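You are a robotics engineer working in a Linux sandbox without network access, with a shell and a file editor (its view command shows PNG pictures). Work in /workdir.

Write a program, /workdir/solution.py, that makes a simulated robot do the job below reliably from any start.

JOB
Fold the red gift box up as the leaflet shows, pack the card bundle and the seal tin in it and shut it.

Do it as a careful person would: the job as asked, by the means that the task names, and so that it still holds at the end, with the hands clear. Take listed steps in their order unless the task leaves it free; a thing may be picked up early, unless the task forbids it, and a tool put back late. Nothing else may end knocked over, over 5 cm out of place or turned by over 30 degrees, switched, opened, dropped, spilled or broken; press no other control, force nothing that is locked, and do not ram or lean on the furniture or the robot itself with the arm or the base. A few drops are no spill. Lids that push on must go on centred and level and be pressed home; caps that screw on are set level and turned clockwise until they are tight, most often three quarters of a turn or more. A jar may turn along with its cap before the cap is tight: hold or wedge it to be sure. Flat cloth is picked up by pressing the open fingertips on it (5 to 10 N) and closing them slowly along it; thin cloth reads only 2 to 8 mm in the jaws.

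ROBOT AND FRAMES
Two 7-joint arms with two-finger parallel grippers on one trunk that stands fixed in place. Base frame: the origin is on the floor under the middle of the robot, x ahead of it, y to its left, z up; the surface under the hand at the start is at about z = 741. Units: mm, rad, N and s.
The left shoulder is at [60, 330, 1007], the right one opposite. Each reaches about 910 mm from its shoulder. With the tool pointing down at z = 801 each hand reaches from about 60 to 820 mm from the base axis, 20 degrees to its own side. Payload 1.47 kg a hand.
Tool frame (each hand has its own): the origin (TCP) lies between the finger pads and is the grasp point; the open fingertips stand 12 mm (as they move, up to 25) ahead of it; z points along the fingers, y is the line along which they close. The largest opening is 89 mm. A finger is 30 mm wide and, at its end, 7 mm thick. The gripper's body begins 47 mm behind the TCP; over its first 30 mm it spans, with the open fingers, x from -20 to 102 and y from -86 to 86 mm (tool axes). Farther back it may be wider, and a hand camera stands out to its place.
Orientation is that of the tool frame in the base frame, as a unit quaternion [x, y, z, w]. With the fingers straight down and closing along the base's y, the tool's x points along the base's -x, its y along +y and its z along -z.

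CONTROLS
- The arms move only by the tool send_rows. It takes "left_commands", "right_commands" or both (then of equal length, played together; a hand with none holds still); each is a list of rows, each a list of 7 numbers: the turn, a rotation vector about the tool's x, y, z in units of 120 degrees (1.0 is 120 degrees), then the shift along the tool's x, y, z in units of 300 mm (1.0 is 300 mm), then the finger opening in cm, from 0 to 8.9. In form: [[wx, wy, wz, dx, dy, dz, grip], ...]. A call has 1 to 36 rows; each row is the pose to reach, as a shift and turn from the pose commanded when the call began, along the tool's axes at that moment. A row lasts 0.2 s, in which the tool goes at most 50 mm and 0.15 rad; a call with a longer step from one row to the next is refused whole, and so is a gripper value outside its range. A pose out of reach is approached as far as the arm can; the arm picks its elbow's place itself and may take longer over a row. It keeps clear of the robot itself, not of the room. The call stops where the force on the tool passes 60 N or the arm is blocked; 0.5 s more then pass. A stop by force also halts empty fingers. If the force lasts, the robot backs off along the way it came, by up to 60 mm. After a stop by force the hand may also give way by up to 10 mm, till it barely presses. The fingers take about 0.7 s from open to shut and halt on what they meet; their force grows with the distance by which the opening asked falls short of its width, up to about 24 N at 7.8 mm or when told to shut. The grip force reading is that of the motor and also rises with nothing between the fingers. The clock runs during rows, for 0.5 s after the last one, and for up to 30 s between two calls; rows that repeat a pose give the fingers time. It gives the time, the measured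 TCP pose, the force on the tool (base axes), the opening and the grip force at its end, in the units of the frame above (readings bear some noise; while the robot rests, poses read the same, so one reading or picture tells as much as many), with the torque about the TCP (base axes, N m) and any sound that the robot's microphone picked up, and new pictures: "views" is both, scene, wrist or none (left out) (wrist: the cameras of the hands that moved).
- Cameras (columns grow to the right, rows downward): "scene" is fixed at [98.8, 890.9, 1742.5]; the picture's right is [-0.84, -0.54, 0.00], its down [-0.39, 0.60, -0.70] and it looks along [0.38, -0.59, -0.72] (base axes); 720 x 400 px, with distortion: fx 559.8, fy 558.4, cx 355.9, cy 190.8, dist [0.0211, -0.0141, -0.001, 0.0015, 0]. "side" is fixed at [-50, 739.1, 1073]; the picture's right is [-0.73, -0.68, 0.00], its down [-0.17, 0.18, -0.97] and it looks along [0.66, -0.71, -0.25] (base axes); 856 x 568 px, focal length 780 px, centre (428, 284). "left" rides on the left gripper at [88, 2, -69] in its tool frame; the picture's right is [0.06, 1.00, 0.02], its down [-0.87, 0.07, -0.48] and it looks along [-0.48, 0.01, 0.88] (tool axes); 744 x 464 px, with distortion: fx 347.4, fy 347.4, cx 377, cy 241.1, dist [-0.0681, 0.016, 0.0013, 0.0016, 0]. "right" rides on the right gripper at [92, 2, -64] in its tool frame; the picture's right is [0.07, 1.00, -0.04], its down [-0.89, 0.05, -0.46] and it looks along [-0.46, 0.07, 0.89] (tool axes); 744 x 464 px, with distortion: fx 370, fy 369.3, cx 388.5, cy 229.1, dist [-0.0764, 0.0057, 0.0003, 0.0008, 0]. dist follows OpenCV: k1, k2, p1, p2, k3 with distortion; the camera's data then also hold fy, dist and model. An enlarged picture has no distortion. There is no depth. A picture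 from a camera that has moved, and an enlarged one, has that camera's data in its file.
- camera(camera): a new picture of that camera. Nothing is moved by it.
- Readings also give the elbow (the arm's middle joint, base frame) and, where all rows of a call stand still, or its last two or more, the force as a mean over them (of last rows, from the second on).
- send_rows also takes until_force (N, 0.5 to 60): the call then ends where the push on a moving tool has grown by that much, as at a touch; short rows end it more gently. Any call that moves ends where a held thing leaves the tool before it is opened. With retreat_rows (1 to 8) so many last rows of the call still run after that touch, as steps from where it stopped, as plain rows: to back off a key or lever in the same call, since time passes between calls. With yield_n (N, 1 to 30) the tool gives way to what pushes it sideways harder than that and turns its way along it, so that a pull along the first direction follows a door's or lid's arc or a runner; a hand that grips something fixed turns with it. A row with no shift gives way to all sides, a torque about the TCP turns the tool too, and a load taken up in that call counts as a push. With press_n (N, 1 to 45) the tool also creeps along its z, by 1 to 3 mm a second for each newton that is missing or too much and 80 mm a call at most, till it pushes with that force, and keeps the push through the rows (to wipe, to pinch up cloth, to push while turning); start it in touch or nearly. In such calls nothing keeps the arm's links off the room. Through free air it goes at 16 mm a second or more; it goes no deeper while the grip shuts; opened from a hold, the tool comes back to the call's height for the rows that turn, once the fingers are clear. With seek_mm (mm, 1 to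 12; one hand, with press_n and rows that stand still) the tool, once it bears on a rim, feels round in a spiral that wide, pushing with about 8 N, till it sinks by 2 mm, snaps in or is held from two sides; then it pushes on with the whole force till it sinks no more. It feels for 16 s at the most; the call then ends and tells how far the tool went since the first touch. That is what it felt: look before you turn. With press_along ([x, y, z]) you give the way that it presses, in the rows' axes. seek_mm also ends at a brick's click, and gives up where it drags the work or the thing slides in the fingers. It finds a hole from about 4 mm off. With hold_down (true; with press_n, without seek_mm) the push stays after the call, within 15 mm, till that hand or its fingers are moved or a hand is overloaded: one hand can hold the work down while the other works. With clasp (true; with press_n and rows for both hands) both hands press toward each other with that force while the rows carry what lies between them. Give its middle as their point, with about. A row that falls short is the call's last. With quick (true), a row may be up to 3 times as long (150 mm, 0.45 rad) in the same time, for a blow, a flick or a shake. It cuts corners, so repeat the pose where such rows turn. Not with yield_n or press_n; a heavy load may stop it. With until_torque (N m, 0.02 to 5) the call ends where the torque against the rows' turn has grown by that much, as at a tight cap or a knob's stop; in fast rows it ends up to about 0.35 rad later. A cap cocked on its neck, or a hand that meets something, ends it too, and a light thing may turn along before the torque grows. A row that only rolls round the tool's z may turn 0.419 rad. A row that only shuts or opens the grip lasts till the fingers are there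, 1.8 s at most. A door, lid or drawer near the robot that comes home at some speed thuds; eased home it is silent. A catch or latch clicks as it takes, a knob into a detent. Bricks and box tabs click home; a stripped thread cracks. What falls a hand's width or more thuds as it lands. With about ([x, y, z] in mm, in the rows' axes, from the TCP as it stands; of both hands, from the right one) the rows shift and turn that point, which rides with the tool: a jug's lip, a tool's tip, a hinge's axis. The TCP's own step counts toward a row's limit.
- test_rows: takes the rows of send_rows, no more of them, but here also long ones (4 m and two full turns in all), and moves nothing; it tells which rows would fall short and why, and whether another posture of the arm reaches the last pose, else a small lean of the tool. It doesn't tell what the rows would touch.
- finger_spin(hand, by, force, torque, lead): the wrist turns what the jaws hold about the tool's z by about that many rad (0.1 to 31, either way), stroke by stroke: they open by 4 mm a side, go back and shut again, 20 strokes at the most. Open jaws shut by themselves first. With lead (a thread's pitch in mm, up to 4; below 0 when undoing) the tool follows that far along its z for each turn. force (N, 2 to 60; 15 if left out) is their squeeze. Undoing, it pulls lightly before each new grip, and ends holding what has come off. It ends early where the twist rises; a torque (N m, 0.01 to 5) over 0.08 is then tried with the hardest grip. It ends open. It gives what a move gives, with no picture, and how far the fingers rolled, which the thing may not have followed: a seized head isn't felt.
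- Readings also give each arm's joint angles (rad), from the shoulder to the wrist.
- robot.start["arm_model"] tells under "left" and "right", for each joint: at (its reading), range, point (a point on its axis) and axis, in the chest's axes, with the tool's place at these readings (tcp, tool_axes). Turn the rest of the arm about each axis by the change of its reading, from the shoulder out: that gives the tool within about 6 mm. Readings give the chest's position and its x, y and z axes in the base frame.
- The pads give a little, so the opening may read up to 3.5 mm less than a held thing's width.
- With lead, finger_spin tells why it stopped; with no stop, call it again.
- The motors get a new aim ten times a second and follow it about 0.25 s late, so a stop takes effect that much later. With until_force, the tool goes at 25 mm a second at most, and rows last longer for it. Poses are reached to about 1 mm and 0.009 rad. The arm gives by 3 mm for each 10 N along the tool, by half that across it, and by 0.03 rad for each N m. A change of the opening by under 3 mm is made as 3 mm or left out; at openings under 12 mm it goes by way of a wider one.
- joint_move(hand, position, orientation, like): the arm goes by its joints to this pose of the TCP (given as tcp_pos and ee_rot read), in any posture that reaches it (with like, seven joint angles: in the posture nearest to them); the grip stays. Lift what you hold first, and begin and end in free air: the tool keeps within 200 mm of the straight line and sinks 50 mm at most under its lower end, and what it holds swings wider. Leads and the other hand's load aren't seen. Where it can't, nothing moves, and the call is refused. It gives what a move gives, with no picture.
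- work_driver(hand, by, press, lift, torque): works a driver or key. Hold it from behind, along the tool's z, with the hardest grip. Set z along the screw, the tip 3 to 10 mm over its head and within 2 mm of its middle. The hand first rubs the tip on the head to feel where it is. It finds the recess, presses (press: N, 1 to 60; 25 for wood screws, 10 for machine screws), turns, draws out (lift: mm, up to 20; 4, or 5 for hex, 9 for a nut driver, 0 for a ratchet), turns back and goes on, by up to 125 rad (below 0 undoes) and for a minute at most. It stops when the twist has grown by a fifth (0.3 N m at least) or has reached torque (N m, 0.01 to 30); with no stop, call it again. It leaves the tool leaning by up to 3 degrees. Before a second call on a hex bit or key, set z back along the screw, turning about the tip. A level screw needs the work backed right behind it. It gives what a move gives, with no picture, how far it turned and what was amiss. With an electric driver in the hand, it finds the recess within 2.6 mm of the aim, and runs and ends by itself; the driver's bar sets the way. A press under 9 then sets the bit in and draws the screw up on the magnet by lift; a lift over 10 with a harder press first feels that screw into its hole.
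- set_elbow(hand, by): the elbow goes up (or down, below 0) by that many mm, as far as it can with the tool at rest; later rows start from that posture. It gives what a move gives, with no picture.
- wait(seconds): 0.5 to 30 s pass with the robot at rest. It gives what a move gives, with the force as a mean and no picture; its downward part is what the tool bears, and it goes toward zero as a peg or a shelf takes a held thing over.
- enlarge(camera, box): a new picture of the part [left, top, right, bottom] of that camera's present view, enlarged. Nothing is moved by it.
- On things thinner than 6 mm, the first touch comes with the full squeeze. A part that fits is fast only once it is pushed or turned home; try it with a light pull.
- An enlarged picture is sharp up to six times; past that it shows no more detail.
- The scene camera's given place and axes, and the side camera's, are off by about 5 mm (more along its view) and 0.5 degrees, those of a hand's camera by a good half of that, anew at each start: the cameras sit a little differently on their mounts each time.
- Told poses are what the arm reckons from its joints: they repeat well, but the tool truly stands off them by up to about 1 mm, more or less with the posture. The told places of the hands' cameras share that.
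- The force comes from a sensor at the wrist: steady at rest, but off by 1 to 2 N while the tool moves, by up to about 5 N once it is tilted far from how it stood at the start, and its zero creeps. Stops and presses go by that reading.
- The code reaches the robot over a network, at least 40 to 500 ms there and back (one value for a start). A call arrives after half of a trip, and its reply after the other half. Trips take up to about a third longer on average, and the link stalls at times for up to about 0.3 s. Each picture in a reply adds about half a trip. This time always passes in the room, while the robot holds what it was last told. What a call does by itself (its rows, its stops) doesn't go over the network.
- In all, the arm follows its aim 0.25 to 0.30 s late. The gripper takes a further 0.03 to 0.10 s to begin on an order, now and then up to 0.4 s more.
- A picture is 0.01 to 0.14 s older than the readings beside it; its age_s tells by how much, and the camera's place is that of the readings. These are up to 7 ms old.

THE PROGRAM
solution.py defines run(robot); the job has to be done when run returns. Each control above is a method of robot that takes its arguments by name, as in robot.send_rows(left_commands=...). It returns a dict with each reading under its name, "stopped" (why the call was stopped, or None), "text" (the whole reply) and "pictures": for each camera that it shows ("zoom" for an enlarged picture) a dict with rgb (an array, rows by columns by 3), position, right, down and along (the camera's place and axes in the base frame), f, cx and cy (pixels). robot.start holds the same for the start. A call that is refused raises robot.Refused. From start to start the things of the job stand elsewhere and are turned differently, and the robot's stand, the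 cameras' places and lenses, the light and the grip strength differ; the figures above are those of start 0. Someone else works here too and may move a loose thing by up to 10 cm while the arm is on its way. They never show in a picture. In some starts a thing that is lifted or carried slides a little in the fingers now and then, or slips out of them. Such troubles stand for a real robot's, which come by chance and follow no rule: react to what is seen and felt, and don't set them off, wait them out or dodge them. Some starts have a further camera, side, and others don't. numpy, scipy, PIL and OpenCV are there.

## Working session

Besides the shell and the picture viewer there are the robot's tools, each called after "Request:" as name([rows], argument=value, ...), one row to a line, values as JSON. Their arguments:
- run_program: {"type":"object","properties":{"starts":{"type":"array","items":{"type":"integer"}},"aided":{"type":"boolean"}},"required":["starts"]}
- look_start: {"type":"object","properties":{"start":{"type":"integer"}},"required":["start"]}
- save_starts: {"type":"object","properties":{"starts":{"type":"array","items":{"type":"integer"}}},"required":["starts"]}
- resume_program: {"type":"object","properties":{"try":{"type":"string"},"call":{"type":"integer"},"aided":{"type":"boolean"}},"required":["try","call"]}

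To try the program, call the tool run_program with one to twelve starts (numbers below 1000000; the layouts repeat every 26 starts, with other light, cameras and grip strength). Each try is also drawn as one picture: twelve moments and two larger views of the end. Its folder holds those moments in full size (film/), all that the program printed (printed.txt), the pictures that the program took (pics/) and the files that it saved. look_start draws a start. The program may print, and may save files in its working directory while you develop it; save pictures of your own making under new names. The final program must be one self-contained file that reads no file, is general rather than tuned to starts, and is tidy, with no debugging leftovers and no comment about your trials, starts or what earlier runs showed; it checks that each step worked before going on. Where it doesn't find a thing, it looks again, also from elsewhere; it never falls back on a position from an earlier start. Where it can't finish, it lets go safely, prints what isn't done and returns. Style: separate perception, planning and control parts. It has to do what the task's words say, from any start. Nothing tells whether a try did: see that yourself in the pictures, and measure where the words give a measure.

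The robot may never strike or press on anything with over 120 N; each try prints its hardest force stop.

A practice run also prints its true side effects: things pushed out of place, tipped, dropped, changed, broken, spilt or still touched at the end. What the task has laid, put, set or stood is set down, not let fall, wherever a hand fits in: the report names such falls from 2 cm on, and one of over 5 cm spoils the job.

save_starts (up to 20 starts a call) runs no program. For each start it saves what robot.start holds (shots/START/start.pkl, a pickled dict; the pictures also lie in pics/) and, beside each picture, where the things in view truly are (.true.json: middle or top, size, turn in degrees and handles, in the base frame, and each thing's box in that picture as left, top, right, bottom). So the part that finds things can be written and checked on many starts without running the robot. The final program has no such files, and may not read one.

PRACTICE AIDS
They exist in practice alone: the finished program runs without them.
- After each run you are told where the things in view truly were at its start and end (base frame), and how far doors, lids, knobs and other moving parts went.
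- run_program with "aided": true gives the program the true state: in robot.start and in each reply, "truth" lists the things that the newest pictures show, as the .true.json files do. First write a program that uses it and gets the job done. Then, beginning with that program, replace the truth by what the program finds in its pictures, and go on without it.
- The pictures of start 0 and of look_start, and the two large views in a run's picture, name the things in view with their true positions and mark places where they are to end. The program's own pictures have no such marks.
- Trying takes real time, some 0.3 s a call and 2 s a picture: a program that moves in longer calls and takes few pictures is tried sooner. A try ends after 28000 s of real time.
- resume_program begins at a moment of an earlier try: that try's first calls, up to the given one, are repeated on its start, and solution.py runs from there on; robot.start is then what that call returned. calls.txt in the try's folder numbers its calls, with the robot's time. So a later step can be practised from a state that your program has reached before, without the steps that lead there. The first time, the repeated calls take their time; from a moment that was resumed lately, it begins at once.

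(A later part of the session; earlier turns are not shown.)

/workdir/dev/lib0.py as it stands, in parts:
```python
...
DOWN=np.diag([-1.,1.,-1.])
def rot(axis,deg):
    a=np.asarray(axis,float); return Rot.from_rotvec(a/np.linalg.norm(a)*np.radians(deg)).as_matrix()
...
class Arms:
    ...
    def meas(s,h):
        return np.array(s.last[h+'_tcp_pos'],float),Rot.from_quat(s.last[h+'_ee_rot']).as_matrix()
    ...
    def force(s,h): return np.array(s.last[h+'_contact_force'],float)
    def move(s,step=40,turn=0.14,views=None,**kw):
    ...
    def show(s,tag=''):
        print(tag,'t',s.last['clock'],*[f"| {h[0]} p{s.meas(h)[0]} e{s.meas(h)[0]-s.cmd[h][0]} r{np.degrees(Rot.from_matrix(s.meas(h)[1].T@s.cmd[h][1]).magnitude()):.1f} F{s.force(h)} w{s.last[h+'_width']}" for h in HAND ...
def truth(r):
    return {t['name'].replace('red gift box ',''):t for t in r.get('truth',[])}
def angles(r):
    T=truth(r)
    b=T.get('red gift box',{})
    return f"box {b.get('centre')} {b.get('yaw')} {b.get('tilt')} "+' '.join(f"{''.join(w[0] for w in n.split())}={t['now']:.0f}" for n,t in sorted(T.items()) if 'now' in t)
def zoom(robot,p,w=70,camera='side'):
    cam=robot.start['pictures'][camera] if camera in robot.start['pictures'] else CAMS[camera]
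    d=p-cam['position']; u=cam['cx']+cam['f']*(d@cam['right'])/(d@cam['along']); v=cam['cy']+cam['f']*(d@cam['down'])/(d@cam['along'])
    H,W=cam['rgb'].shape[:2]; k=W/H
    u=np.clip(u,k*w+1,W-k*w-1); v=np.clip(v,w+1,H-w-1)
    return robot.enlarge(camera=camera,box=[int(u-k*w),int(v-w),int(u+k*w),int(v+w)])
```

```bash
cd /workdir; head -32 runs/004_start0/printed.txt | cut -c1-330 | grep -v "^right"; python3 -c "
import cv2,glob,numpy as np
f=sorted(glob.glob('runs/004_start0/pics/*zoom.png'));ims=[cv2.imread(x)[:,180:680] for x in f]
ims=[(255*(i/255.)**0.6).astype('uint8') for i in ims]
cv2.imwrite('/tmp/m.png',np.vstack([np.hstack(ims[:3]),np.hstack(ims[3:])]))"
```

```text
 t 2.6 | l p[449.9 229.5 930.3] e[-0.1 -0.5  0.3] r0.2 F[0.3 0.4 0.1] w88.8 | r p[ 426.2 -179.9 1018.2] e[0.  0.1 0. ] r0.0 F[ 0.1  0.2 -0.3] w88.8
[1.941, -0.721, -1.388, 2.128, -0.728, 1.464, -3.06]
 t 4.9 | l p[449.9 229.5 930.3] e[-0.1 -0.5  0.3] r0.2 F[0.5 0.4 0.1] w40.5 | r p[ 426.2 -180.  1018.2] e[0. 0. 0.] r0.0 F[-0.1  0.1 -0.3] w88.8
[1.941, -0.721, -1.388, 2.128, -0.728, 1.464, -3.06]
 t 7.2 | l p[449.9 229.5 930.3] e[-0.1 -0.5  0.3] r0.2 F[0.3 0.2 0. ] w0.0 | r p[ 426.2 -180.  1018.2] e[0. 0. 0.] r0.0 F[0.2 0.  0. ] w88.8
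[1.941, -0.721, -1.388, 2.128, -0.728, 1.464, -3.06]
 t 11.5 | l p[449.8 229.6 930.1] e[-0.2 -0.4  0.1] r0.2 F[ 0.6 -0.2  0.1] w0.0 | r p[ 426.2 -180.  1018.2] e[0. 0. 0.] r0.0 F[ 0.1  0.1 -0.4] w88.8
[1.792, -0.344, -1.389, 2.162, -0.422, 1.267, -1.747]
 t 13.8 | l p[450.  230.2 789.9] e[ 0.   0.2 -0.1] r0.1 F[0.4 0.3 0.1] w0.0 | r p[ 426.2 -180.  1018.2] e[0. 0. 0.] r0.0 F[0.  0.2 0. ] w88.8
STOP stopped in row 14 (left hand): the force on the tool changed by as much as was asked; the commanded pose now lies on the row's line, as far along as the tool got
 t 17.2 | l p[450.  229.8 765.8] e[0. 0. 0.] r0.0 F[0.2 0.  0.3] w0.0 | r p[ 426.2 -180.  1018.2] e[0. 0. 0.] r0.0 F[ 0.1  0.1 -0.1] w88.8
clock: 17.2
left_tcp_pos: [450.0, 229.8, 765.8]
left_ee_rot: [-0.001, 1.0, 0.001, 0.0]
left_contact_force: [0.2, 0.0, 0.3]
left_moment: [0.01, 0.03, -0.01]
left_width: 0.0
left_gripper_force: 17.5
left_joint angles: [2.096, -0.63, -1.901, 2.423, -0.963, 0.749, -2.203]
left_elbow: [195.8, 466.1, 1234.0]
left joints allow a turn about the tool's z of: [1.047, -5.76]
chest position: [0.0, -0.1, 1007.1]
chest axes: [[1.0, 0.0, 0.0], [0.0, 1.0, 0.0], [0.0, 0.0, 1.0]]
stopped in row 14 (left hand): the force on the tool changed by as much as was asked; the commanded pose now lies on the row's line, as far along as the tool got
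```

View /tmp/m.png

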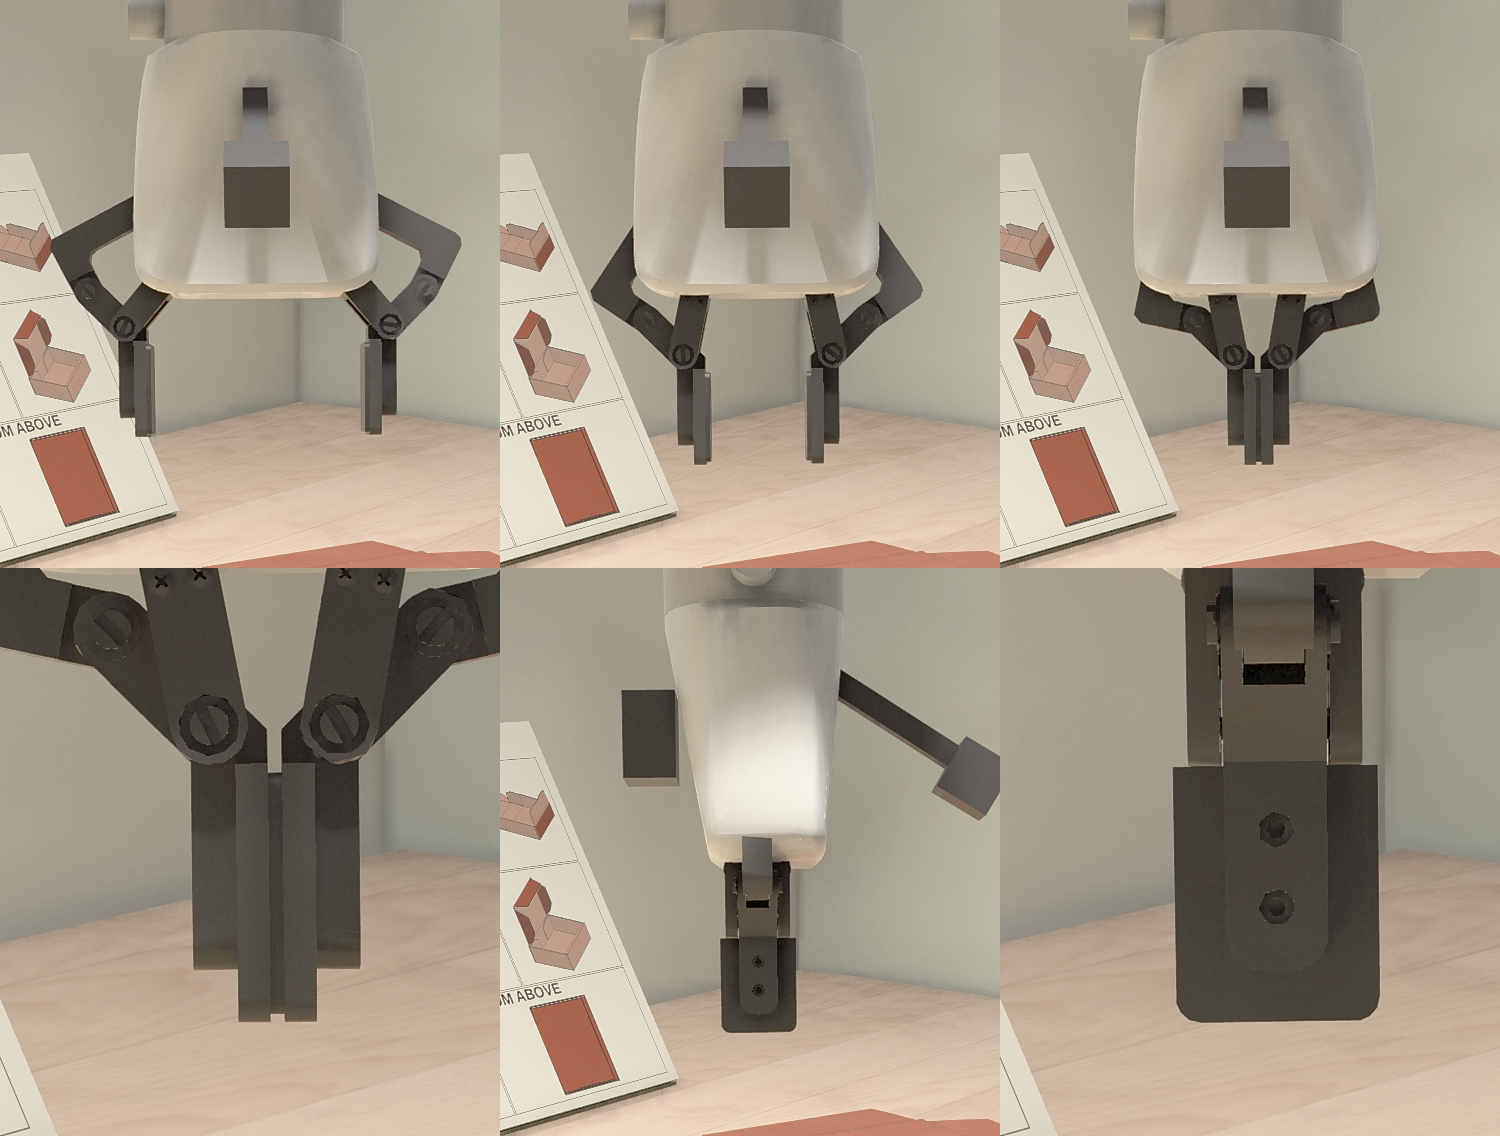

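```bash
cd /workdir/dev; cat >> lib0.py <<'E'
def tiplen(g):
    return 12.3+np.sqrt(55**2-(35.465-(89-g)/2)**2)-42.039
class Box:
    def __init__(s,r):
        T=truth(r); b=T['red gift box']; s.W,s.D=b['size'][:2]
        s.o=np.array([*b['centre'][:2],b['foot_top_z'][0]]); s.B=rot(Z,b['yaw']+90)
        if 'wall top' in T: s.H=np.linalg.norm(np.array(T['wall top']['pivot'])-T['front wall']['pivot'])
    def P(s,*p): return s.o+s.B@np.array(p if len(p)==3 else p[0],float)
    def pose(s,p,R,g,off=(0,0,0)):
        R=s.B@R
        return (s.P(p)-R@(np.array(off)+[0,0,tiplen(g)]),R,g)
def look(robot,tag,p=None,w=110):
    r=robot.camera(camera='side') if p is None else zoom(robot,p,w)
    print('##',tag,angles(r)); return r
E
cat > e2.py <<'E'
def run(robot):
    A=Arms(robot); b=Box(robot.start); W,D,H=b.W,b.D,b.H; print(W,D,H)
    Rr=rot(X,15)@DOWN; Rl=rot(X,-12)@DOWN; g=25; off=(0,g/2,0)
    def sh(tag):
        p,R=A.meas('left'); q=b.B.T@(p+R@(np.array(off)+[0,0,tiplen(g)])-b.o)
        print(tag,q,'Fl',b.B.T@A.force('left'),'Fr',b.B.T@A.force('right'))
    A.move(right=b.pose((0,-65,30),Rr,0),left=b.pose((0,W/2+H+8,30),Rl,g,off)); sh('a')
    A.move(right=b.pose((0,-65,-2),Rr,0),left=b.pose((0,W/2+H+8,1.8),Rl,g,off),step=5); sh('b')
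    A.move(left=b.pose((0,W/2+H-5,1.8),Rl,g,off),step=1,until_force=3); sh('touch')
    p,R=A.meas('left'); q=b.B.T@(p+R@(np.array(off)+[0,0,tiplen(g)])-b.o)
    r=q[1]-W/2-1
    def arc(a,r): return b.pose((0,W/2+r*np.cos(np.radians(a)),1.8+r*np.sin(np.radians(a))),Rl,g,off)
    A.move(left=[arc(0,r)]*3); sh('pre')
    A.move(left=[arc(a,r) for a in (5,10,15,20,20,20)]); sh('20'); look(robot,'20',b.P(0,W/2,20))
    A.move(left=[arc(a,r) for a in (25,30,35,40,45,45,45)]); sh('45'); look(robot,'45',b.P(0,W/2,20))
    A.move(left=b.pose((0,W/2+H+10,50),Rl,g,off),step=5); look(robot,'rel',b.P(0,W/2,20))
    g=0; off=(0,-6.5,0); Rl=rot(X,-40)@DOWN
    A.move(left=[b.pose((0,W/2+H+20,50),Rl,g,off),b.pose((0,W/2+H+20,10),Rl,g,off)])
    def at(a,r=35):
        a=np.radians(a); return b.pose((0,W/2+r*np.cos(a)+1.5*np.sin(a),1.5+r*np.sin(a)-1.5*np.cos(a)),Rl,g,off)
    a0=20
    for top in (60,90,120,140):
        A.move(left=[at(a) for a in np.arange(a0,top+1,10)]+[at(top)]*6); sh(top); look(robot,f'at {top}',b.P(0,W/2,20))
        a0=max(20,top-70)
        A.move(left=[at(a) for a in np.arange(top,a0-1,-10)]+[at(a0)]*6); sh('rel'); look(robot,'rel',b.P(0,W/2,20))
    robot.wait(seconds=20); look(robot,'late',b.P(0,W/2,20))
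E
cat lib0.py e2.py > ../solution.py
```

```text
(no output)
```

Request:
run_program(starts=[0], aided=true)

```text
start 0: the program ran to its end; ended at 67 s after 29 calls; force stops 0; side effects: gift box is still touched; picture: runs/005_start0/film.png
truly, at the start (base frame, mm): red gift box middle [456.0, 4.0, 743.0], turned -108.0 degrees; card bundle middle [396.0, 317.0, 749.0], turned -128.0 degrees; red gift box inside top [458.0, 4.0, 744.0], turned -108.0 degrees; seal tin middle [467.0, -189.0, 749.0], turned -96.0 degrees; red gift box right side middle [422.0, -102.0, 743.0], turned to 0.0 degrees (shut 90.0, open 0.0); red gift box right back ear middle [511.0, -131.0, 743.0], turned to 0.0 degrees (shut 90.0, open 0.0); red gift box right front ear middle [329.0, -72.0, 743.0], turned to -0.0 degrees (shut 90.0, open 0.0); red gift box right lid wing middle [602.0, -149.0, 743.0], turned to 0.0 degrees (shut 90.0, open 0.0); red gift box left front ear middle [397.0, 141.0, 743.0], turned to -0.0 degrees (shut 90.0, open 0.0); red gift box back wall middle [546.0, -25.0, 743.0], turned to -0.0 degrees (shut 90.0, open 0.0); red gift box left side middle [491.0, 111.0, 743.0], turned to 0.0 degrees (shut 90.0, open 0.0); red gift box front wall middle [367.0, 33.0, 743.0], turned to -0.0 degrees (shut 90.0, open 0.0); red gift box wall top middle [341.0, 42.0, 743.0], turned to -0.0 degrees (shut 90.0, open 0.0); red gift box lid middle [630.0, -52.0, 743.0], turned to 0.0 degrees (shut 90.0, open 0.0); red gift box left back ear middle [580.0, 82.0, 743.0], turned to 0.0 degrees (shut 90.0, open 0.0); red gift box inner wall middle [315.0, 50.0, 743.0], turned to 0.0 degrees (shut 90.0, open 0.0)
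truly, at the end (base frame, mm): red gift box middle [457.0, 5.0, 743.0], turned -108.0 degrees; card bundle middle [396.0, 317.0, 749.0], turned -128.0 degrees; red gift box inside top [459.0, 4.0, 744.0], turned -108.0 degrees; seal tin middle [467.0, -189.0, 749.0], turned -96.0 degrees; red gift box left side middle [491.0, 111.0, 743.0], turned to -0.0 degrees (shut 90.0, open 0.0); red gift box right side middle [423.0, -102.0, 743.0], turned to 0.0 degrees (shut 90.0, open 0.0); red gift box right back ear middle [512.0, -130.0, 743.0], turned to 0.0 degrees (shut 90.0, open 0.0); red gift box left back ear middle [580.0, 83.0, 743.0], turned to 0.1 degrees (shut 90.0, open 0.0); red gift box left front ear middle [398.0, 141.0, 743.0], turned to 0.0 degrees (shut 90.0, open 0.0); red gift box right front ear middle [330.0, -72.0, 743.0], turned to -0.0 degrees (shut 90.0, open 0.0); red gift box front wall middle [367.0, 34.0, 743.0], turned to -0.0 degrees (shut 90.0, open 0.0); red gift box back wall middle [547.0, -24.0, 743.0], turned to 0.0 degrees (shut 90.0, open 0.0); red gift box wall top middle [342.0, 42.0, 743.0], turned to -0.0 degrees (shut 90.0, open 0.0); red gift box inner wall middle [316.0, 50.0, 743.0], turned to 0.0 degrees (shut 90.0, open 0.0); red gift box right lid wing middle [603.0, -148.0, 743.0], turned to 0.0 degrees (shut 90.0, open 0.0); red gift box left lid wing middle [665.0, 44.0, 743.0], turned to 0.0 degrees (shut 90.0, open 0.0)
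truly, parts that move: red gift box right side turns from 90 (shut) to 0 (open) degrees: 0 at the start, 0 to 0 on the way, 0 at the end; red gift box right back ear turns from 90 (shut) to 0 (open) degrees: 0 at the start, 0 to 0 on the way, 0 at the end; red gift box right front ear turns from 90 (shut) to 0 (open) degrees: -0 at the start, -0 to -0 on the way, -0 at the end; red gift box right lid wing turns from 90 (shut) to 0 (open) degrees: 0 at the start, 0 to 0 on the way, 0 at the end; red gift box left front ear turns from 90 (shut) to 0 (open) degrees: -0 at the start, -0 to -0 on the way, 0 at the end; red gift box back wall turns from 90 (shut) to 0 (open) degrees: -0 at the start, -0 to -0 on the way, 0 at the end; red gift box left side turns from 90 (shut) to 0 (open) degrees: 0 at the start, 0 to 0 on the way, -0 at the end; red gift box front wall turns from 90 (shut) to 0 (open) degrees: -0 at the start, -0 to -0 on the way, -0 at the end
176.0 140.0 48.08326112068523
a [  0.  143.9  29.4] Fl [0.2 0.1 0.1] Fr [-0.1  0.1  0. ]
b [ -0.1 143.6   1.8] Fl [ 0.3 -0.5  0.3] Fr [-4.2 -4.7 13. ]
STOP stopped in row 12 (left hand): the force on the tool changed by as much as was asked; the commanded pose now lies on the row's line, as far along as the tool got
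touch [  0.  134.    3.5] Fl [ 0.8 -0.9  2.7] Fr [-0.9 -0.8  2.4]
pre [  0.1 135.2   2.2] Fl [-0.2  1.5  6.7] Fr [-0.4 -0.3  1.7]
20 [ -0.4 131.6  15.6] Fl [ 0.4 -0.6  0.5] Fr [0.1 0.1 1.8]
## 20 box [457.0, 5.0, 743.0] -108.0 0 bw=0 fw=0 iw=-0 lbe=0 lfe=0 llw=-0 ls=-0 rbe=0 rfe=0 rlw=0 rs=0 wt=-0
45 [ -0.6 120.9  31.8] Fl [ 0.1 -0.4  0.5] Fr [-0.1  0.2  2.3]
## 45 box [457.0, 5.0, 743.0] -108.0 0 bw=0 fw=0 iw=-0 lbe=0 lfe=0 llw=-0 ls=-0 rbe=0 rfe=0 rlw=0 rs=0 wt=-0
## rel box [457.0, 5.0, 743.0] -108.0 0 bw=0 fw=0 iw=-0 lbe=0 lfe=0 ls=-0 l=-0 rbe=0 rfe=0 rlw=0 rs=0 wt=-0
60 [ -0.3 107.7  29.5] Fl [ 0.9 -1.2  1.1] Fr [-0.1  0.1  2.4]
## at 60 box [457.0, 5.0, 743.0] -108.0 0 bw=-0 fw=0 iw=-0 lbe=0 lfe=0 llw=0 ls=-0 rbe=0 rfe=0 rlw=0 rs=0 wt=-0
rel [ -0.5 122.4  10.6] Fl [ 0.8 -1.9  3. ] Fr [-0.2 -0.1  2.5]
## rel box [457.0, 5.0, 743.0] -108.0 0 bw=-0 fw=0 iw=-0 lbe=0 lfe=0 llw=0 ls=-0 rbe=0 rfe=0 rlw=0 rs=0 wt=-0
90 [-0.3 90.3 35.3] Fl [ 1.  -1.4  1.1] Fr [-0.2 -0.2  2.4]
## at 90 box [457.0, 5.0, 743.0] -108.0 0 bw=-0 fw=0 iw=-0 lbe=0 lfe=0 llw=0 ls=-0 rbe=0 rfe=0 rlw=0 rs=0 wt=-0
rel [ -0.4 122.2  11. ] Fl [ 1.1 -1.1  1.3] Fr [-0.2 -0.4  2.7]
## rel box [457.0, 5.0, 743.0] -108.0 0 bw=0 fw=0 iw=-0 lbe=0 lfe=0 llw=0 ls=-0 rbe=0 rfe=0 rlw=0 rs=0 wt=-0
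120 [-0.8 73.  30.8] Fl [ 0.9 -1.1  1.2] Fr [-0.4 -0.1  2.5]
## at 120 box [457.0, 5.0, 743.0] -108.0 0 bw=0 fw=0 iw=-0 lbe=0 lfe=0 llw=0 ls=-0 rbe=0 rfe=0 rlw=0 rs=0 wt=-0
rel [ -0.3 112.6  25.6] Fl [ 1.1 -1.3  1.1] Fr [-0.  -0.3  2.5]
## rel box [457.0, 5.0, 743.0] -108.0 0 bw=0 fw=0 iw=-0 lbe=0 lfe=0 llw=0 ls=-0 rbe=0 rfe=-0 rlw=0 rs=0 wt=-0
140 [-0.3 62.6 23.4] Fl [ 0.8 -1.5  1.2] Fr [-0.3 -0.2  2.5]
## at 140 box [457.0, 5.0, 743.0] -108.0 0 bw=0 fw=0 iw=-0 lbe=0 lfe=0 llw=0 ls=-0 rbe=0 rfe=-0 rlw=0 rs=0 wt=-0
rel [ -0.6 101.9  32.2] Fl [ 0.9 -1.2  0.9] Fr [-0.3 -0.1  2.6]
## rel box [457.0, 5.0, 743.0] -108.0 0 bw=0 fw=0 iw=-0 lbe=0 lfe=0 llw=0 ls=-0 rbe=0 rfe=-0 rlw=0 rs=0 wt=-0
## late box [457.0, 5.0, 743.0] -108.0 0 bw=0 fw=-0 iw=0 lbe=0 lfe=0 llw=0 ls=-0 rbe=0 rfe=-0 rlw=0 rs=0 wt=-0
```

```bash
cd /workdir/dev; cat > e3.py <<'E'
def run(robot):
    A=Arms(robot); b=Box(robot.start); W,D,H=b.W,b.D,b.H
    def q(off,g):
        p,R=A.meas('left'); return b.B.T@(p+R@(np.array(off)+[0,0,tiplen(g)])-b.o)
    for ax,t in [(X,0),(X,-8),(X,-16),(X,-25),(X,-35),(X,-45),(Y,8),(Y,16),(Y,30),(Y,-45)]:
        R=rot(ax,t)@DOWN; s=np.sin(np.radians(abs(t))); h=(6 if ax is X else 14)*s
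        A.move(left=b.pose((0,200,h+12),R,0)); A.move(left=[b.pose((0,200,h-2),R,0)]*2,step=4)
        print(ax,t,'h %.2f'%q((0,0,0),0)[2],A.force('left'))
        A.move(left=b.pose((0,200,h+12),R,0))
    Rr=rot(X,15)@DOWN
    A.move(right=b.pose((0,-65,30),Rr,0)); A.move(right=b.pose((0,-65,5),Rr,0),step=10)
    A.move(right=[(None,None,0)]*5,press_n=25,hold_down=True); A.show(); print(A.last['text'].split('\n')[-2:])
    for name,Rl,g,off in [('inner',rot(X,-4)@DOWN,70,(0,35,0)),('narrow',rot(Z,90)@DOWN,0,(16,0,0)),('outer',DOWN,0,(0,-6.3,0))]:
        def sh(tag): print(name,tag,q(off,g),'Fl',b.B.T@A.force('left'),'Fr',b.B.T@A.force('right'))
        A.move(left=b.pose((0,W/2+H+8,40),Rl,g,off))
        A.move(left=b.pose((0,W/2+H+8,0.4),Rl,g,off),step=8); sh('b')
        for d in (0,-1,-2):
            A.move(left=[b.pose((0,W/2+H+d,0.4),Rl,g,off)]*3,step=2); sh(d)
        r=H-2
        def arc(a,r): return b.pose((0,W/2+r*np.cos(np.radians(a)),0.4+r*np.sin(np.radians(a))),Rl,g,off)
        A.move(left=[arc(a,r) for a in (2,4,6,6,6)]); sh('6')
        A.move(left=[arc(a,r) for a in (10,15,20,20,20)]); sh('20'); look(robot,'20',b.P(0,W/2,20),60)
        A.move(left=b.pose((0,W/2+H+10,50),Rl,g,off),step=5); look(robot,'rel',b.P(0,W/2,20),60)
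E
cat lib0.py e3.py > ../solution.py
```

```text
(no output)
```

Request:
run_program(starts=[0], aided=true)

```text
start 0: the program ran to its end; ended at 90 s after 63 calls; force stops 0; side effects: gift box is still touched; picture: runs/006_start0/film.png
truly, at the start (base frame, mm): red gift box middle [456.0, 4.0, 743.0], turned -108.0 degrees; card bundle middle [396.0, 317.0, 749.0], turned -128.0 degrees; red gift box inside top [458.0, 4.0, 744.0], turned -108.0 degrees; seal tin middle [467.0, -189.0, 749.0], turned -96.0 degrees; red gift box right side middle [422.0, -102.0, 743.0], turned to 0.0 degrees (shut 90.0, open 0.0); red gift box right back ear middle [511.0, -131.0, 743.0], turned to 0.0 degrees (shut 90.0, open 0.0); red gift box right front ear middle [329.0, -72.0, 743.0], turned to -0.0 degrees (shut 90.0, open 0.0); red gift box right lid wing middle [602.0, -149.0, 743.0], turned to 0.0 degrees (shut 90.0, open 0.0); red gift box left front ear middle [397.0, 141.0, 743.0], turned to -0.0 degrees (shut 90.0, open 0.0); red gift box back wall middle [546.0, -25.0, 743.0], turned to -0.0 degrees (shut 90.0, open 0.0); red gift box left side middle [491.0, 111.0, 743.0], turned to 0.0 degrees (shut 90.0, open 0.0); red gift box front wall middle [367.0, 33.0, 743.0], turned to -0.0 degrees (shut 90.0, open 0.0); red gift box wall top middle [341.0, 42.0, 743.0], turned to -0.0 degrees (shut 90.0, open 0.0); red gift box lid middle [630.0, -52.0, 743.0], turned to 0.0 degrees (shut 90.0, open 0.0); red gift box left back ear middle [580.0, 82.0, 743.0], turned to 0.0 degrees (shut 90.0, open 0.0); red gift box inner wall middle [315.0, 50.0, 743.0], turned to 0.0 degrees (shut 90.0, open 0.0)
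truly, at the end (base frame, mm): red gift box middle [460.0, 8.0, 743.0], turned -108.0 degrees; card bundle middle [396.0, 317.0, 749.0], turned -128.0 degrees; red gift box inside top [462.0, 7.0, 744.0], turned -108.0 degrees; seal tin middle [467.0, -189.0, 749.0], turned -96.0 degrees; red gift box right side middle [426.0, -99.0, 743.0], turned to 1.3 degrees (shut 90.0, open 0.0); red gift box left side middle [495.0, 114.0, 743.0], turned to 0.2 degrees (shut 90.0, open 0.0); red gift box right back ear middle [515.0, -127.0, 743.0], turned to 0.0 degrees (shut 90.0, open 0.0); red gift box right front ear middle [333.0, -69.0, 743.0], turned to 0.0 degrees (shut 90.0, open 0.0); red gift box front wall middle [371.0, 36.0, 743.0], turned to 0.0 degrees (shut 90.0, open 0.0); red gift box back wall middle [550.0, -21.0, 743.0], turned to 0.1 degrees (shut 90.0, open 0.0); red gift box left front ear middle [401.0, 144.0, 743.0], turned to -0.0 degrees (shut 90.0, open 0.0); red gift box left back ear middle [584.0, 85.0, 743.0], turned to 0.0 degrees (shut 90.0, open 0.0); red gift box wall top middle [345.0, 45.0, 743.0], turned to -0.0 degrees (shut 90.0, open 0.0); red gift box inner wall middle [319.0, 53.0, 743.0], turned to -0.0 degrees (shut 90.0, open 0.0); red gift box right lid wing middle [606.0, -145.0, 743.0], turned to 0.1 degrees (shut 90.0, open 0.0); red gift box lid middle [634.0, -48.0, 743.0], turned to -0.1 degrees (shut 90.0, open 0.0)
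truly, parts that move: red gift box right side turns from 90 (shut) to 0 (open) degrees: 0 at the start, 0 to 1.4 on the way, 1.3 at the end; red gift box right back ear turns from 90 (shut) to 0 (open) degrees: 0 at the start, 0 to 0 on the way, 0 at the end; red gift box right front ear turns from 90 (shut) to 0 (open) degrees: -0 at the start, -0 to -0 on the way, 0 at the end; red gift box right lid wing turns from 90 (shut) to 0 (open) degrees: 0 at the start, 0 to 0.1 on the way, 0.1 at the end; red gift box left front ear turns from 90 (shut) to 0 (open) degrees: -0 at the start, -0 to -0 on the way, -0 at the end; red gift box back wall turns from 90 (shut) to 0 (open) degrees: -0 at the start, -0 to 0.2 on the way, 0.1 at the end; red gift box left side turns from 90 (shut) to 0 (open) degrees: 0 at the start, 0 to 14.9 on the way, 0.2 at the end; red gift box front wall turns from 90 (shut) to 0 (open) degrees: -0 at the start, -0 to -0 on the way, 0 at the end
  1.8  4.8]
[1. 0. 0.] -8 h 0.93 [-1.7  1.3  5.9]
[1. 0. 0.] -16 h 1.53 [-1.1  1.   5.9]
[1. 0. 0.] -25 h 2.41 [-1.2 -0.2  4.7]
[1. 0. 0.] -35 h 3.28 [-1.4 -0.3  6. ]
[1. 0. 0.] -45 h 4.06 [-1.5 -0.8  6.3]
[0. 1. 0.] 8 h 2.22 [-1.7  2.1  6.8]
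[0. 1. 0.] 16 h 4.23 [-1.2  1.4  6.7]
[0. 1. 0.] 30 h 7.26 [-0.3  0.9  5.2]
[0. 1. 0.] -45 h 11.01 [-2.1  2.1  7.7]
 t 45.4 | l p[500.9 199.4 780.2] e[-0.4 -0.2 -0. ] r0.1 F[-0.1  0.2 -0.7] w0.0 | r p[436.2 -61.6 767.8] e[ 2.2  2.3 -1.9] r0.4 F[-8.1 -6.3 23.6] w0.0
['chest position: [-0.5, -0.2, 1007.1]', 'chest axes: [[1.0, 0.0, 0.0005], [0.0, 1.0, 0.0001], [-0.0005, -0.0001, 1.0]]']
inner b [ -0.2 143.8   0.7] Fl [-0.2 -0.4  1.4] Fr [-4.5 -7.  22.4]
inner 0 [ -0.3 137.4   0.8] Fl [-1.   3.6  2. ] Fr [-4.6 -7.  22.3]
inner -1 [ -0.2 137.4   0.8] Fl [0.2 3.9 1.3] Fr [-4.6 -6.5 22.4]
inner -2 [ -0.2 137.2   0.6] Fl [-0.2  5.5  1.2] Fr [-4.7 -7.2 23.2]
inner 6 [ -0.3 137.1   4.6] Fl [ 0.9  5.1 -0.9] Fr [-5.2 -7.7 23.2]
inner 20 [ -0.4 135.3  14.3] Fl [ 1.  6. -2.] Fr [-5.2 -7.8 23.8]
## 20 box [459.0, 7.0, 743.0] -108.0 1 bw=0 fw=0 iw=-0 lbe=0 lfe=0 llw=0 ls=14 rbe=0 rfe=0 rlw=0 rs=0 wt=-0
## rel box [460.0, 7.0, 743.0] -108.0 0 bw=0 fw=0 iw=-0 lbe=0 lfe=0 ls=0 l=0 rbe=0 rfe=0 rlw=0 rs=1 wt=-0
narrow b [ -1.2 143.4   0.3] Fl [0.5 0.1 0.3] Fr [-3.9 -5.8 23.3]
narrow 0 [ -0.1 138.    0.4] Fl [0.3 3.7 0.9] Fr [-3.6 -6.1 23.6]
narrow -1 [ -0.  138.    0.3] Fl [-0.5  4.4  0.5] Fr [-3.8 -5.8 23.6]
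narrow -2 [ -0.  138.1   0.3] Fl [0.5 5.1 0.1] Fr [-3.5 -5.9 23.4]
narrow 6 [ -0.2 138.    4. ] Fl [ 0.2  5.5 -0.9] Fr [-3.4 -6.  23.4]
narrow 20 [ -0.1 136.6  14.3] Fl [ 0.2  6.5 -2. ] Fr [-3.7 -6.5 24.2]
## 20 box [460.0, 7.0, 744.0] -108.0 1 bw=0 fw=0 iw=-0 lbe=0 lfe=0 llw=0 ls=13 rbe=0 rfe=0 rlw=0 rs=1 wt=-0
## rel box [460.0, 8.0, 743.0] -108.0 0 bw=0 fw=0 iw=-0 lbe=0 lfe=0 ls=0 l=-0 rbe=0 rfe=0 rlw=0 rs=1 wt=-0
outer b [ -1.1 143.4   0.4] Fl [-0.7 -0.3  1.5] Fr [-2.7 -4.9 22.5]
outer 0 [ -0.3 139.1   0.2] Fl [-0.7  4.4  1.2] Fr [-2.6 -5.3 22.8]
outer -1 [ -0.2 138.9   0.2] Fl [-1.1  6.4  1.5] Fr [-2.7 -5.5 22.9]
outer -2 [ -0.1 138.8   0.2] Fl [-0.4  7.2  1.3] Fr [-2.9 -5.4 23. ]
outer 6 [ -0.  138.5   3.8] Fl [ 0.7  7.  -0.8] Fr [-2.9 -5.4 22.9]
outer 20 [ -0.1 136.9  13.4] Fl [ 0.9  8.1 -1.8] Fr [-2.9 -5.6 23.2]
## 20 box [460.0, 8.0, 743.0] -108.0 0 bw=0 fw=0 iw=-0 lbe=0 lfe=0 llw=0 ls=15 rbe=0 rfe=0 rlw=0 rs=1 wt=-0
## rel box [460.0, 8.0, 743.0] -108.0 0 bw=0 fw=0 iw=-0 lbe=0 lfe=-0 ls=0 l=-0 rbe=0 rfe=0 rlw=0 rs=1 wt=-0
```

```bash
cd /workdir/dev; cat > e2.py <<'E'
def run(robot):
    A=Arms(robot); b=Box(robot.start); W,D,H=b.W,b.D,b.H; print(W,D,H)
    Rr=rot(X,10)@DOWN; Rl=DOWN; g=0; off=(0,-5.8,0)
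    def Q():
        p,R=A.meas('left'); return b.B.T@(p+R@(np.array(off)+[0,0,tiplen(g)])-b.o)
    def sh(tag):
        q=Q(); F=b.B.T@A.force('left')
        print(tag,q,'Fl',F,'M %.0f'%(F[1]*(q[2]-1.5)-F[2]*(q[1]-W/2)),'Fr',b.B.T@A.force('right'))
    A.move(right=b.pose((0,-45,30),Rr,0),left=b.pose((0,W/2+H+8,30),Rl,g,off)); sh('a')
    A.move(right=b.pose((0,-45,-3),Rr,0),left=b.pose((0,W/2+H+8,0.4),Rl,g,off),step=5); sh('b')
    r=H-2
    def arc(a,r): return b.pose((0,W/2+r*np.cos(np.radians(a)),0.4+r*np.sin(np.radians(a))),Rl,g,off)
    A.move(left=[arc(0,r)]*3,step=2); sh('pre')
    A.move(left=[arc(a,r) for a in (5,10,15,20,20,20)]); sh('20')
    def at(a,r=38):
        a=np.radians(a); return b.pose((0,W/2+r*np.cos(a)+1.5*np.sin(a),1.5+r*np.sin(a)-1.5*np.cos(a)),Rl,g,off)
    P=[]
    for a,t,r in ((25,5,H-2),(30,10,H-2),(35,20,H-2),(40,30,H-2),(45,40,H-2),(50,45,H-3),(55,50,H-5),(60,50,38)):
        Rl=rot(X,-t)@DOWN; P.append(at(a,r))
    A.move(left=P)
    a0=60
    for top in (60,90,110,130,145):
        A.move(left=[at(a) for a in np.arange(a0,top+1,10)]+[at(top)]*6); sh(top); look(robot,f'at {top}',b.P(0,W/2,20))
        A.move(left=[at(top-15)]*4); sh(top-15)
        a0=30 if top>60 else 35
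        A.move(left=[at(a) for a in np.arange(top-15,a0-1,-10)]+[at(a0)]*6); sh('rel'); look(robot,'rel',b.P(0,W/2,20))
    robot.wait(seconds=20); look(robot,'late',b.P(0,W/2,20))
    A.move(left=[at(a) for a in np.arange(a0,top+1,10)]+[at(top)]*6); sh(top); A.last=robot.wait(seconds=15); sh(top)
    A.move(left=[at(a) for a in np.arange(top-15,a0-1,-10)]+[at(a0)]*6); sh('rel'); look(robot,'rel',b.P(0,W/2,20))
E
cat lib0.py e2.py > ../solution.py
```

```text
(no output)
```

Request:
run_program(starts=[0], aided=true)

```text
start 0: the program ran to its end; ended at 99 s after 36 calls; force stops 0; side effects: gift box is still touched; picture: runs/007_start0/film.png
truly, at the start (base frame, mm): red gift box middle [456.0, 4.0, 743.0], turned -108.0 degrees; card bundle middle [396.0, 317.0, 749.0], turned -128.0 degrees; red gift box inside top [458.0, 4.0, 744.0], turned -108.0 degrees; seal tin middle [467.0, -189.0, 749.0], turned -96.0 degrees; red gift box right side middle [422.0, -102.0, 743.0], turned to 0.0 degrees (shut 90.0, open 0.0); red gift box right back ear middle [511.0, -131.0, 743.0], turned to 0.0 degrees (shut 90.0, open 0.0); red gift box right front ear middle [329.0, -72.0, 743.0], turned to -0.0 degrees (shut 90.0, open 0.0); red gift box right lid wing middle [602.0, -149.0, 743.0], turned to 0.0 degrees (shut 90.0, open 0.0); red gift box left front ear middle [397.0, 141.0, 743.0], turned to -0.0 degrees (shut 90.0, open 0.0); red gift box back wall middle [546.0, -25.0, 743.0], turned to -0.0 degrees (shut 90.0, open 0.0); red gift box left side middle [491.0, 111.0, 743.0], turned to 0.0 degrees (shut 90.0, open 0.0); red gift box front wall middle [367.0, 33.0, 743.0], turned to -0.0 degrees (shut 90.0, open 0.0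); red gift box wall top middle [341.0, 42.0, 743.0], turned to -0.0 degrees (shut 90.0, open 0.0); red gift box lid middle [630.0, -52.0, 743.0], turned to 0.0 degrees (shut 90.0, open 0.0); red gift box left back ear middle [580.0, 82.0, 743.0], turned to 0.0 degrees (shut 90.0, open 0.0); red gift box inner wall middle [315.0, 50.0, 743.0], turned to 0.0 degrees (shut 90.0, open 0.0)
truly, at the end (base frame, mm): red gift box middle [458.0, 6.0, 743.0], turned -108.0 degrees; card bundle middle [396.0, 317.0, 749.0], turned -128.0 degrees; red gift box inside top [460.0, 5.0, 744.0], turned -108.0 degrees; seal tin middle [467.0, -189.0, 749.0], turned -96.0 degrees; red gift box left side middle [492.0, 112.0, 743.0], turned to 0.1 degrees (shut 90.0, open 0.0); red gift box right side middle [424.0, -101.0, 743.0], turned to 0.0 degrees (shut 90.0, open 0.0); red gift box left back ear middle [581.0, 84.0, 743.0], turned to 0.0 degrees (shut 90.0, open 0.0); red gift box left front ear middle [399.0, 142.0, 743.0], turned to -0.0 degrees (shut 90.0, open 0.0); red gift box front wall middle [369.0, 34.0, 743.0], turned to -0.0 degrees (shut 90.0, open 0.0); red gift box back wall middle [548.0, -23.0, 743.0], turned to 0.0 degrees (shut 90.0, open 0.0); red gift box right back ear middle [513.0, -129.0, 743.0], turned to 0.0 degrees (shut 90.0, open 0.0); red gift box right front ear middle [331.0, -71.0, 743.0], turned to -0.0 degrees (shut 90.0, open 0.0); red gift box wall top middle [343.0, 43.0, 743.0], turned to -0.0 degrees (shut 90.0, open 0.0); red gift box inner wall middle [317.0, 51.0, 743.0], turned to -0.0 degrees (shut 90.0, open 0.0); red gift box lid middle [632.0, -50.0, 743.0], turned to -0.0 degrees (shut 90.0, open 0.0); red gift box left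 lid wing middle [666.0, 45.0, 743.0], turned to 0.0 degrees (shut 90.0, open 0.0)
truly, parts that move: red gift box right side turns from 90 (shut) to 0 (open) degrees: 0 at the start, 0 to 0 on the way, 0 at the end; red gift box right back ear turns from 90 (shut) to 0 (open) degrees: 0 at the start, 0 to 0 on the way, 0 at the end; red gift box right front ear turns from 90 (shut) to 0 (open) degrees: -0 at the start, -0 to -0 on the way, -0 at the end; red gift box right lid wing turns from 90 (shut) to 0 (open) degrees: 0 at the start, 0 to 0 on the way, 0 at the end; red gift box left front ear turns from 90 (shut) to 0 (open) degrees: -0 at the start, -0 to -0 on the way, -0 at the end; red gift box back wall turns from 90 (shut) to 0 (open) degrees: -0 at the start, -0 to -0 on the way, 0 at the end; red gift box left side turns from 90 (shut) to 0 (open) degrees: 0 at the start, 0 to 0.2 on the way, 0.1 at the end; red gift box front wall turns from 90 (shut) to 0 (open) degrees: -0 at the start, -0 to -0 on the way, -0 at the end
 -1.6  1.1] M -72 Fr [-2.6 -3.6 12. ]
## at 60 box [457.0, 5.0, 743.0] -108.0 0 bw=0 fw=0 iw=-0 lbe=0 lfe=0 llw=0 ls=0 l=-0 rbe=0 rfe=0 rs=0 wt=-0
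45 [ -0.2 115.8  27.3] Fl [ 1.2 -1.2  1.4] M -69 Fr [-2.3 -3.3 12.2]
rel [ -0.2 119.5  22.3] Fl [ 1.1 -1.3  1.1] M -62 Fr [-2.6 -3.3 11.9]
## rel box [457.0, 5.0, 743.0] -108.0 0 bw=0 fw=0 iw=-0 lbe=0 lfe=0 llw=0 ls=0 l=-0 rbe=0 rfe=0 rs=0 wt=-0
90 [ 0.1 89.  39.7] Fl [ 1.2 -1.5  1. ] M -58 Fr [-2.4 -3.1 11.7]
## at 90 box [457.0, 5.0, 743.0] -108.0 0 bw=0 fw=0 iw=-0 lbe=0 lfe=0 llw=0 ls=0 l=-0 rbe=0 rfe=0 rs=0 wt=-0
75 [-0.5 98.7 37.6] Fl [ 1.2 -1.6  1.7] M -77 Fr [-2.1 -3.  12. ]
rel [ -0.6 121.3  19. ] Fl [ 1.5 -1.6  1.2] M -68 Fr [-2.2 -3.1 11.7]
## rel box [458.0, 5.0, 743.0] -108.0 0 bw=0 fw=0 iw=-0 lbe=0 lfe=0 llw=0 ls=0 l=-0 rbe=0 rfe=0 rs=0 wt=-0
110 [-0.3 76.1 37.7] Fl [ 1.  -1.4  1.3] M -34 Fr [-1.9 -2.6 11.5]
## at 110 box [458.0, 5.0, 743.0] -108.0 0 bw=0 fw=0 iw=-0 lbe=0 lfe=0 llw=0 ls=0 l=-0 rbe=0 rfe=0 rs=0 wt=-0
95 [-0.7 85.7 39.9] Fl [ 1.4 -1.7  1.3] M -60 Fr [-1.9 -2.7 11.6]
rel [ -0.5 121.4  19.5] Fl [ 1.3 -1.5  1.7] M -83 Fr [-1.8 -2.5 11.4]
## rel box [458.0, 5.0, 743.0] -108.0 0 bw=0 fw=0 iw=-0 lbe=0 lfe=0 llw=0 ls=0 l=-0 rbe=0 rfe=-0 rs=0 wt=-0
130 [-0.3 64.  32. ] Fl [ 1.2 -1.6  1.5] M -13 Fr [-1.9 -2.4 11.5]
## at 130 box [458.0, 5.0, 743.0] -108.0 0 bw=0 fw=0 iw=-0 lbe=0 lfe=-0 llw=0 ls=0 l=-0 rbe=0 rfe=-0 rs=0 wt=-0
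115 [-0.6 72.9 37. ] Fl [ 1.3 -1.6  1.4] M -35 Fr [-1.7 -3.  11.9]
rel [ -0.1 120.8  19.3] Fl [ 1.2 -1.6  1.5] M -78 Fr [-1.6 -2.7 11.8]
## rel box [458.0, 5.0, 743.0] -108.0 0 bw=0 fw=0 iw=-0 lbe=0 lfe=-0 llw=0 ls=0 l=-0 rbe=0 rfe=-0 rs=0 wt=-0
145 [-0.3 57.5 24.7] Fl [ 1.4 -1.2  1.4] M 14 Fr [-1.5 -2.3 11.7]
## at 145 box [458.0, 5.0, 743.0] -108.0 0 bw=0 fw=0 iw=-0 lbe=0 lfe=-0 llw=0 ls=0 l=-0 rbe=0 rfe=-0 rs=0 wt=-0
130 [-0.5 64.1 31.5] Fl [ 1.2 -1.2  1.4] M -2 Fr [-1.5 -2.4 11.7]
rel [ -0.5 121.6  19.1] Fl [ 1.1 -1.4  1.7] M -82 Fr [-1.3 -2.4 11.3]
## rel box [458.0, 5.0, 743.0] -108.0 0 bw=0 fw=0 iw=-0 lbe=0 lfe=-0 llw=0 ls=0 l=-0 rbe=0 rfe=-0 rs=0 wt=-0
## late box [458.0, 6.0, 743.0] -108.0 0 bw=0 fw=0 iw=-0 lbe=0 lfe=-0 llw=0 ls=0 l=-0 rbe=0 rfe=-0 rs=0 wt=-0
145 [-0.4 57.4 25.2] Fl [ 1.3 -1.6  1.5] M 9 Fr [-1.  -1.6 11. ]
145 [-0.4 57.4 25.2] Fl [ 1.3 -1.8  1.5] M 4 Fr [-0.6 -1.7 11.2]
rel [ -0.3 121.6  19.5] Fl [ 1.4 -1.4  1.6] M -79 Fr [-0.7 -1.6 11.1]
## rel box [458.0, 6.0, 743.0] -108.0 0 bw=0 fw=-0 iw=-0 lbe=0 lfe=-0 llw=0 ls=0 l=-0 rbe=0 rfe=-0 rs=0 wt=-0
```

```bash
cd /workdir; head -6 runs/007_start0/printed.txt
```

```text
176.0 140.0 48.08326112068523
a [ -0.  143.   30.7] Fl [ 1.   0.1 -0.2] M 14 Fr [0.1 0.8 0. ]
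b [ -0.3 143.6   1. ] Fl [ 0.4 -0.1  0.5] M -28 Fr [-3.  -4.3 12.5]
pre [ -0.2 136.2   0.9] Fl [-0.4  4.2  3.2] M -157 Fr [-2.6 -4.  12.1]
20 [ -0.2 130.8  16.7] Fl [ 0.1 -0.1  0. ] M -1 Fr [-2.7 -3.8 12.4]
60 [ -0.1 108.1  33.6] Fl [ 1.  -1.6  1.1] M -72 Fr [-2.6 -3.6 12. ]
```

```bash
cd /workdir/dev; sed -i 's/Rl=DOWN; g=0; off=(0,-5.8,0)/R0=Rl=rot(Z,90)@DOWN; g=0; off=(15.3,0,0)/; s/Rl=rot(X,-t)@DOWN/Rl=rot(X,-t)@R0/; s/H+8,0.4/H+8,0.0/; s/,0.4+r/,0.0+r/' e2.py; cat lib0.py e2.py > ../solution.py
```

```text
(no output)
```

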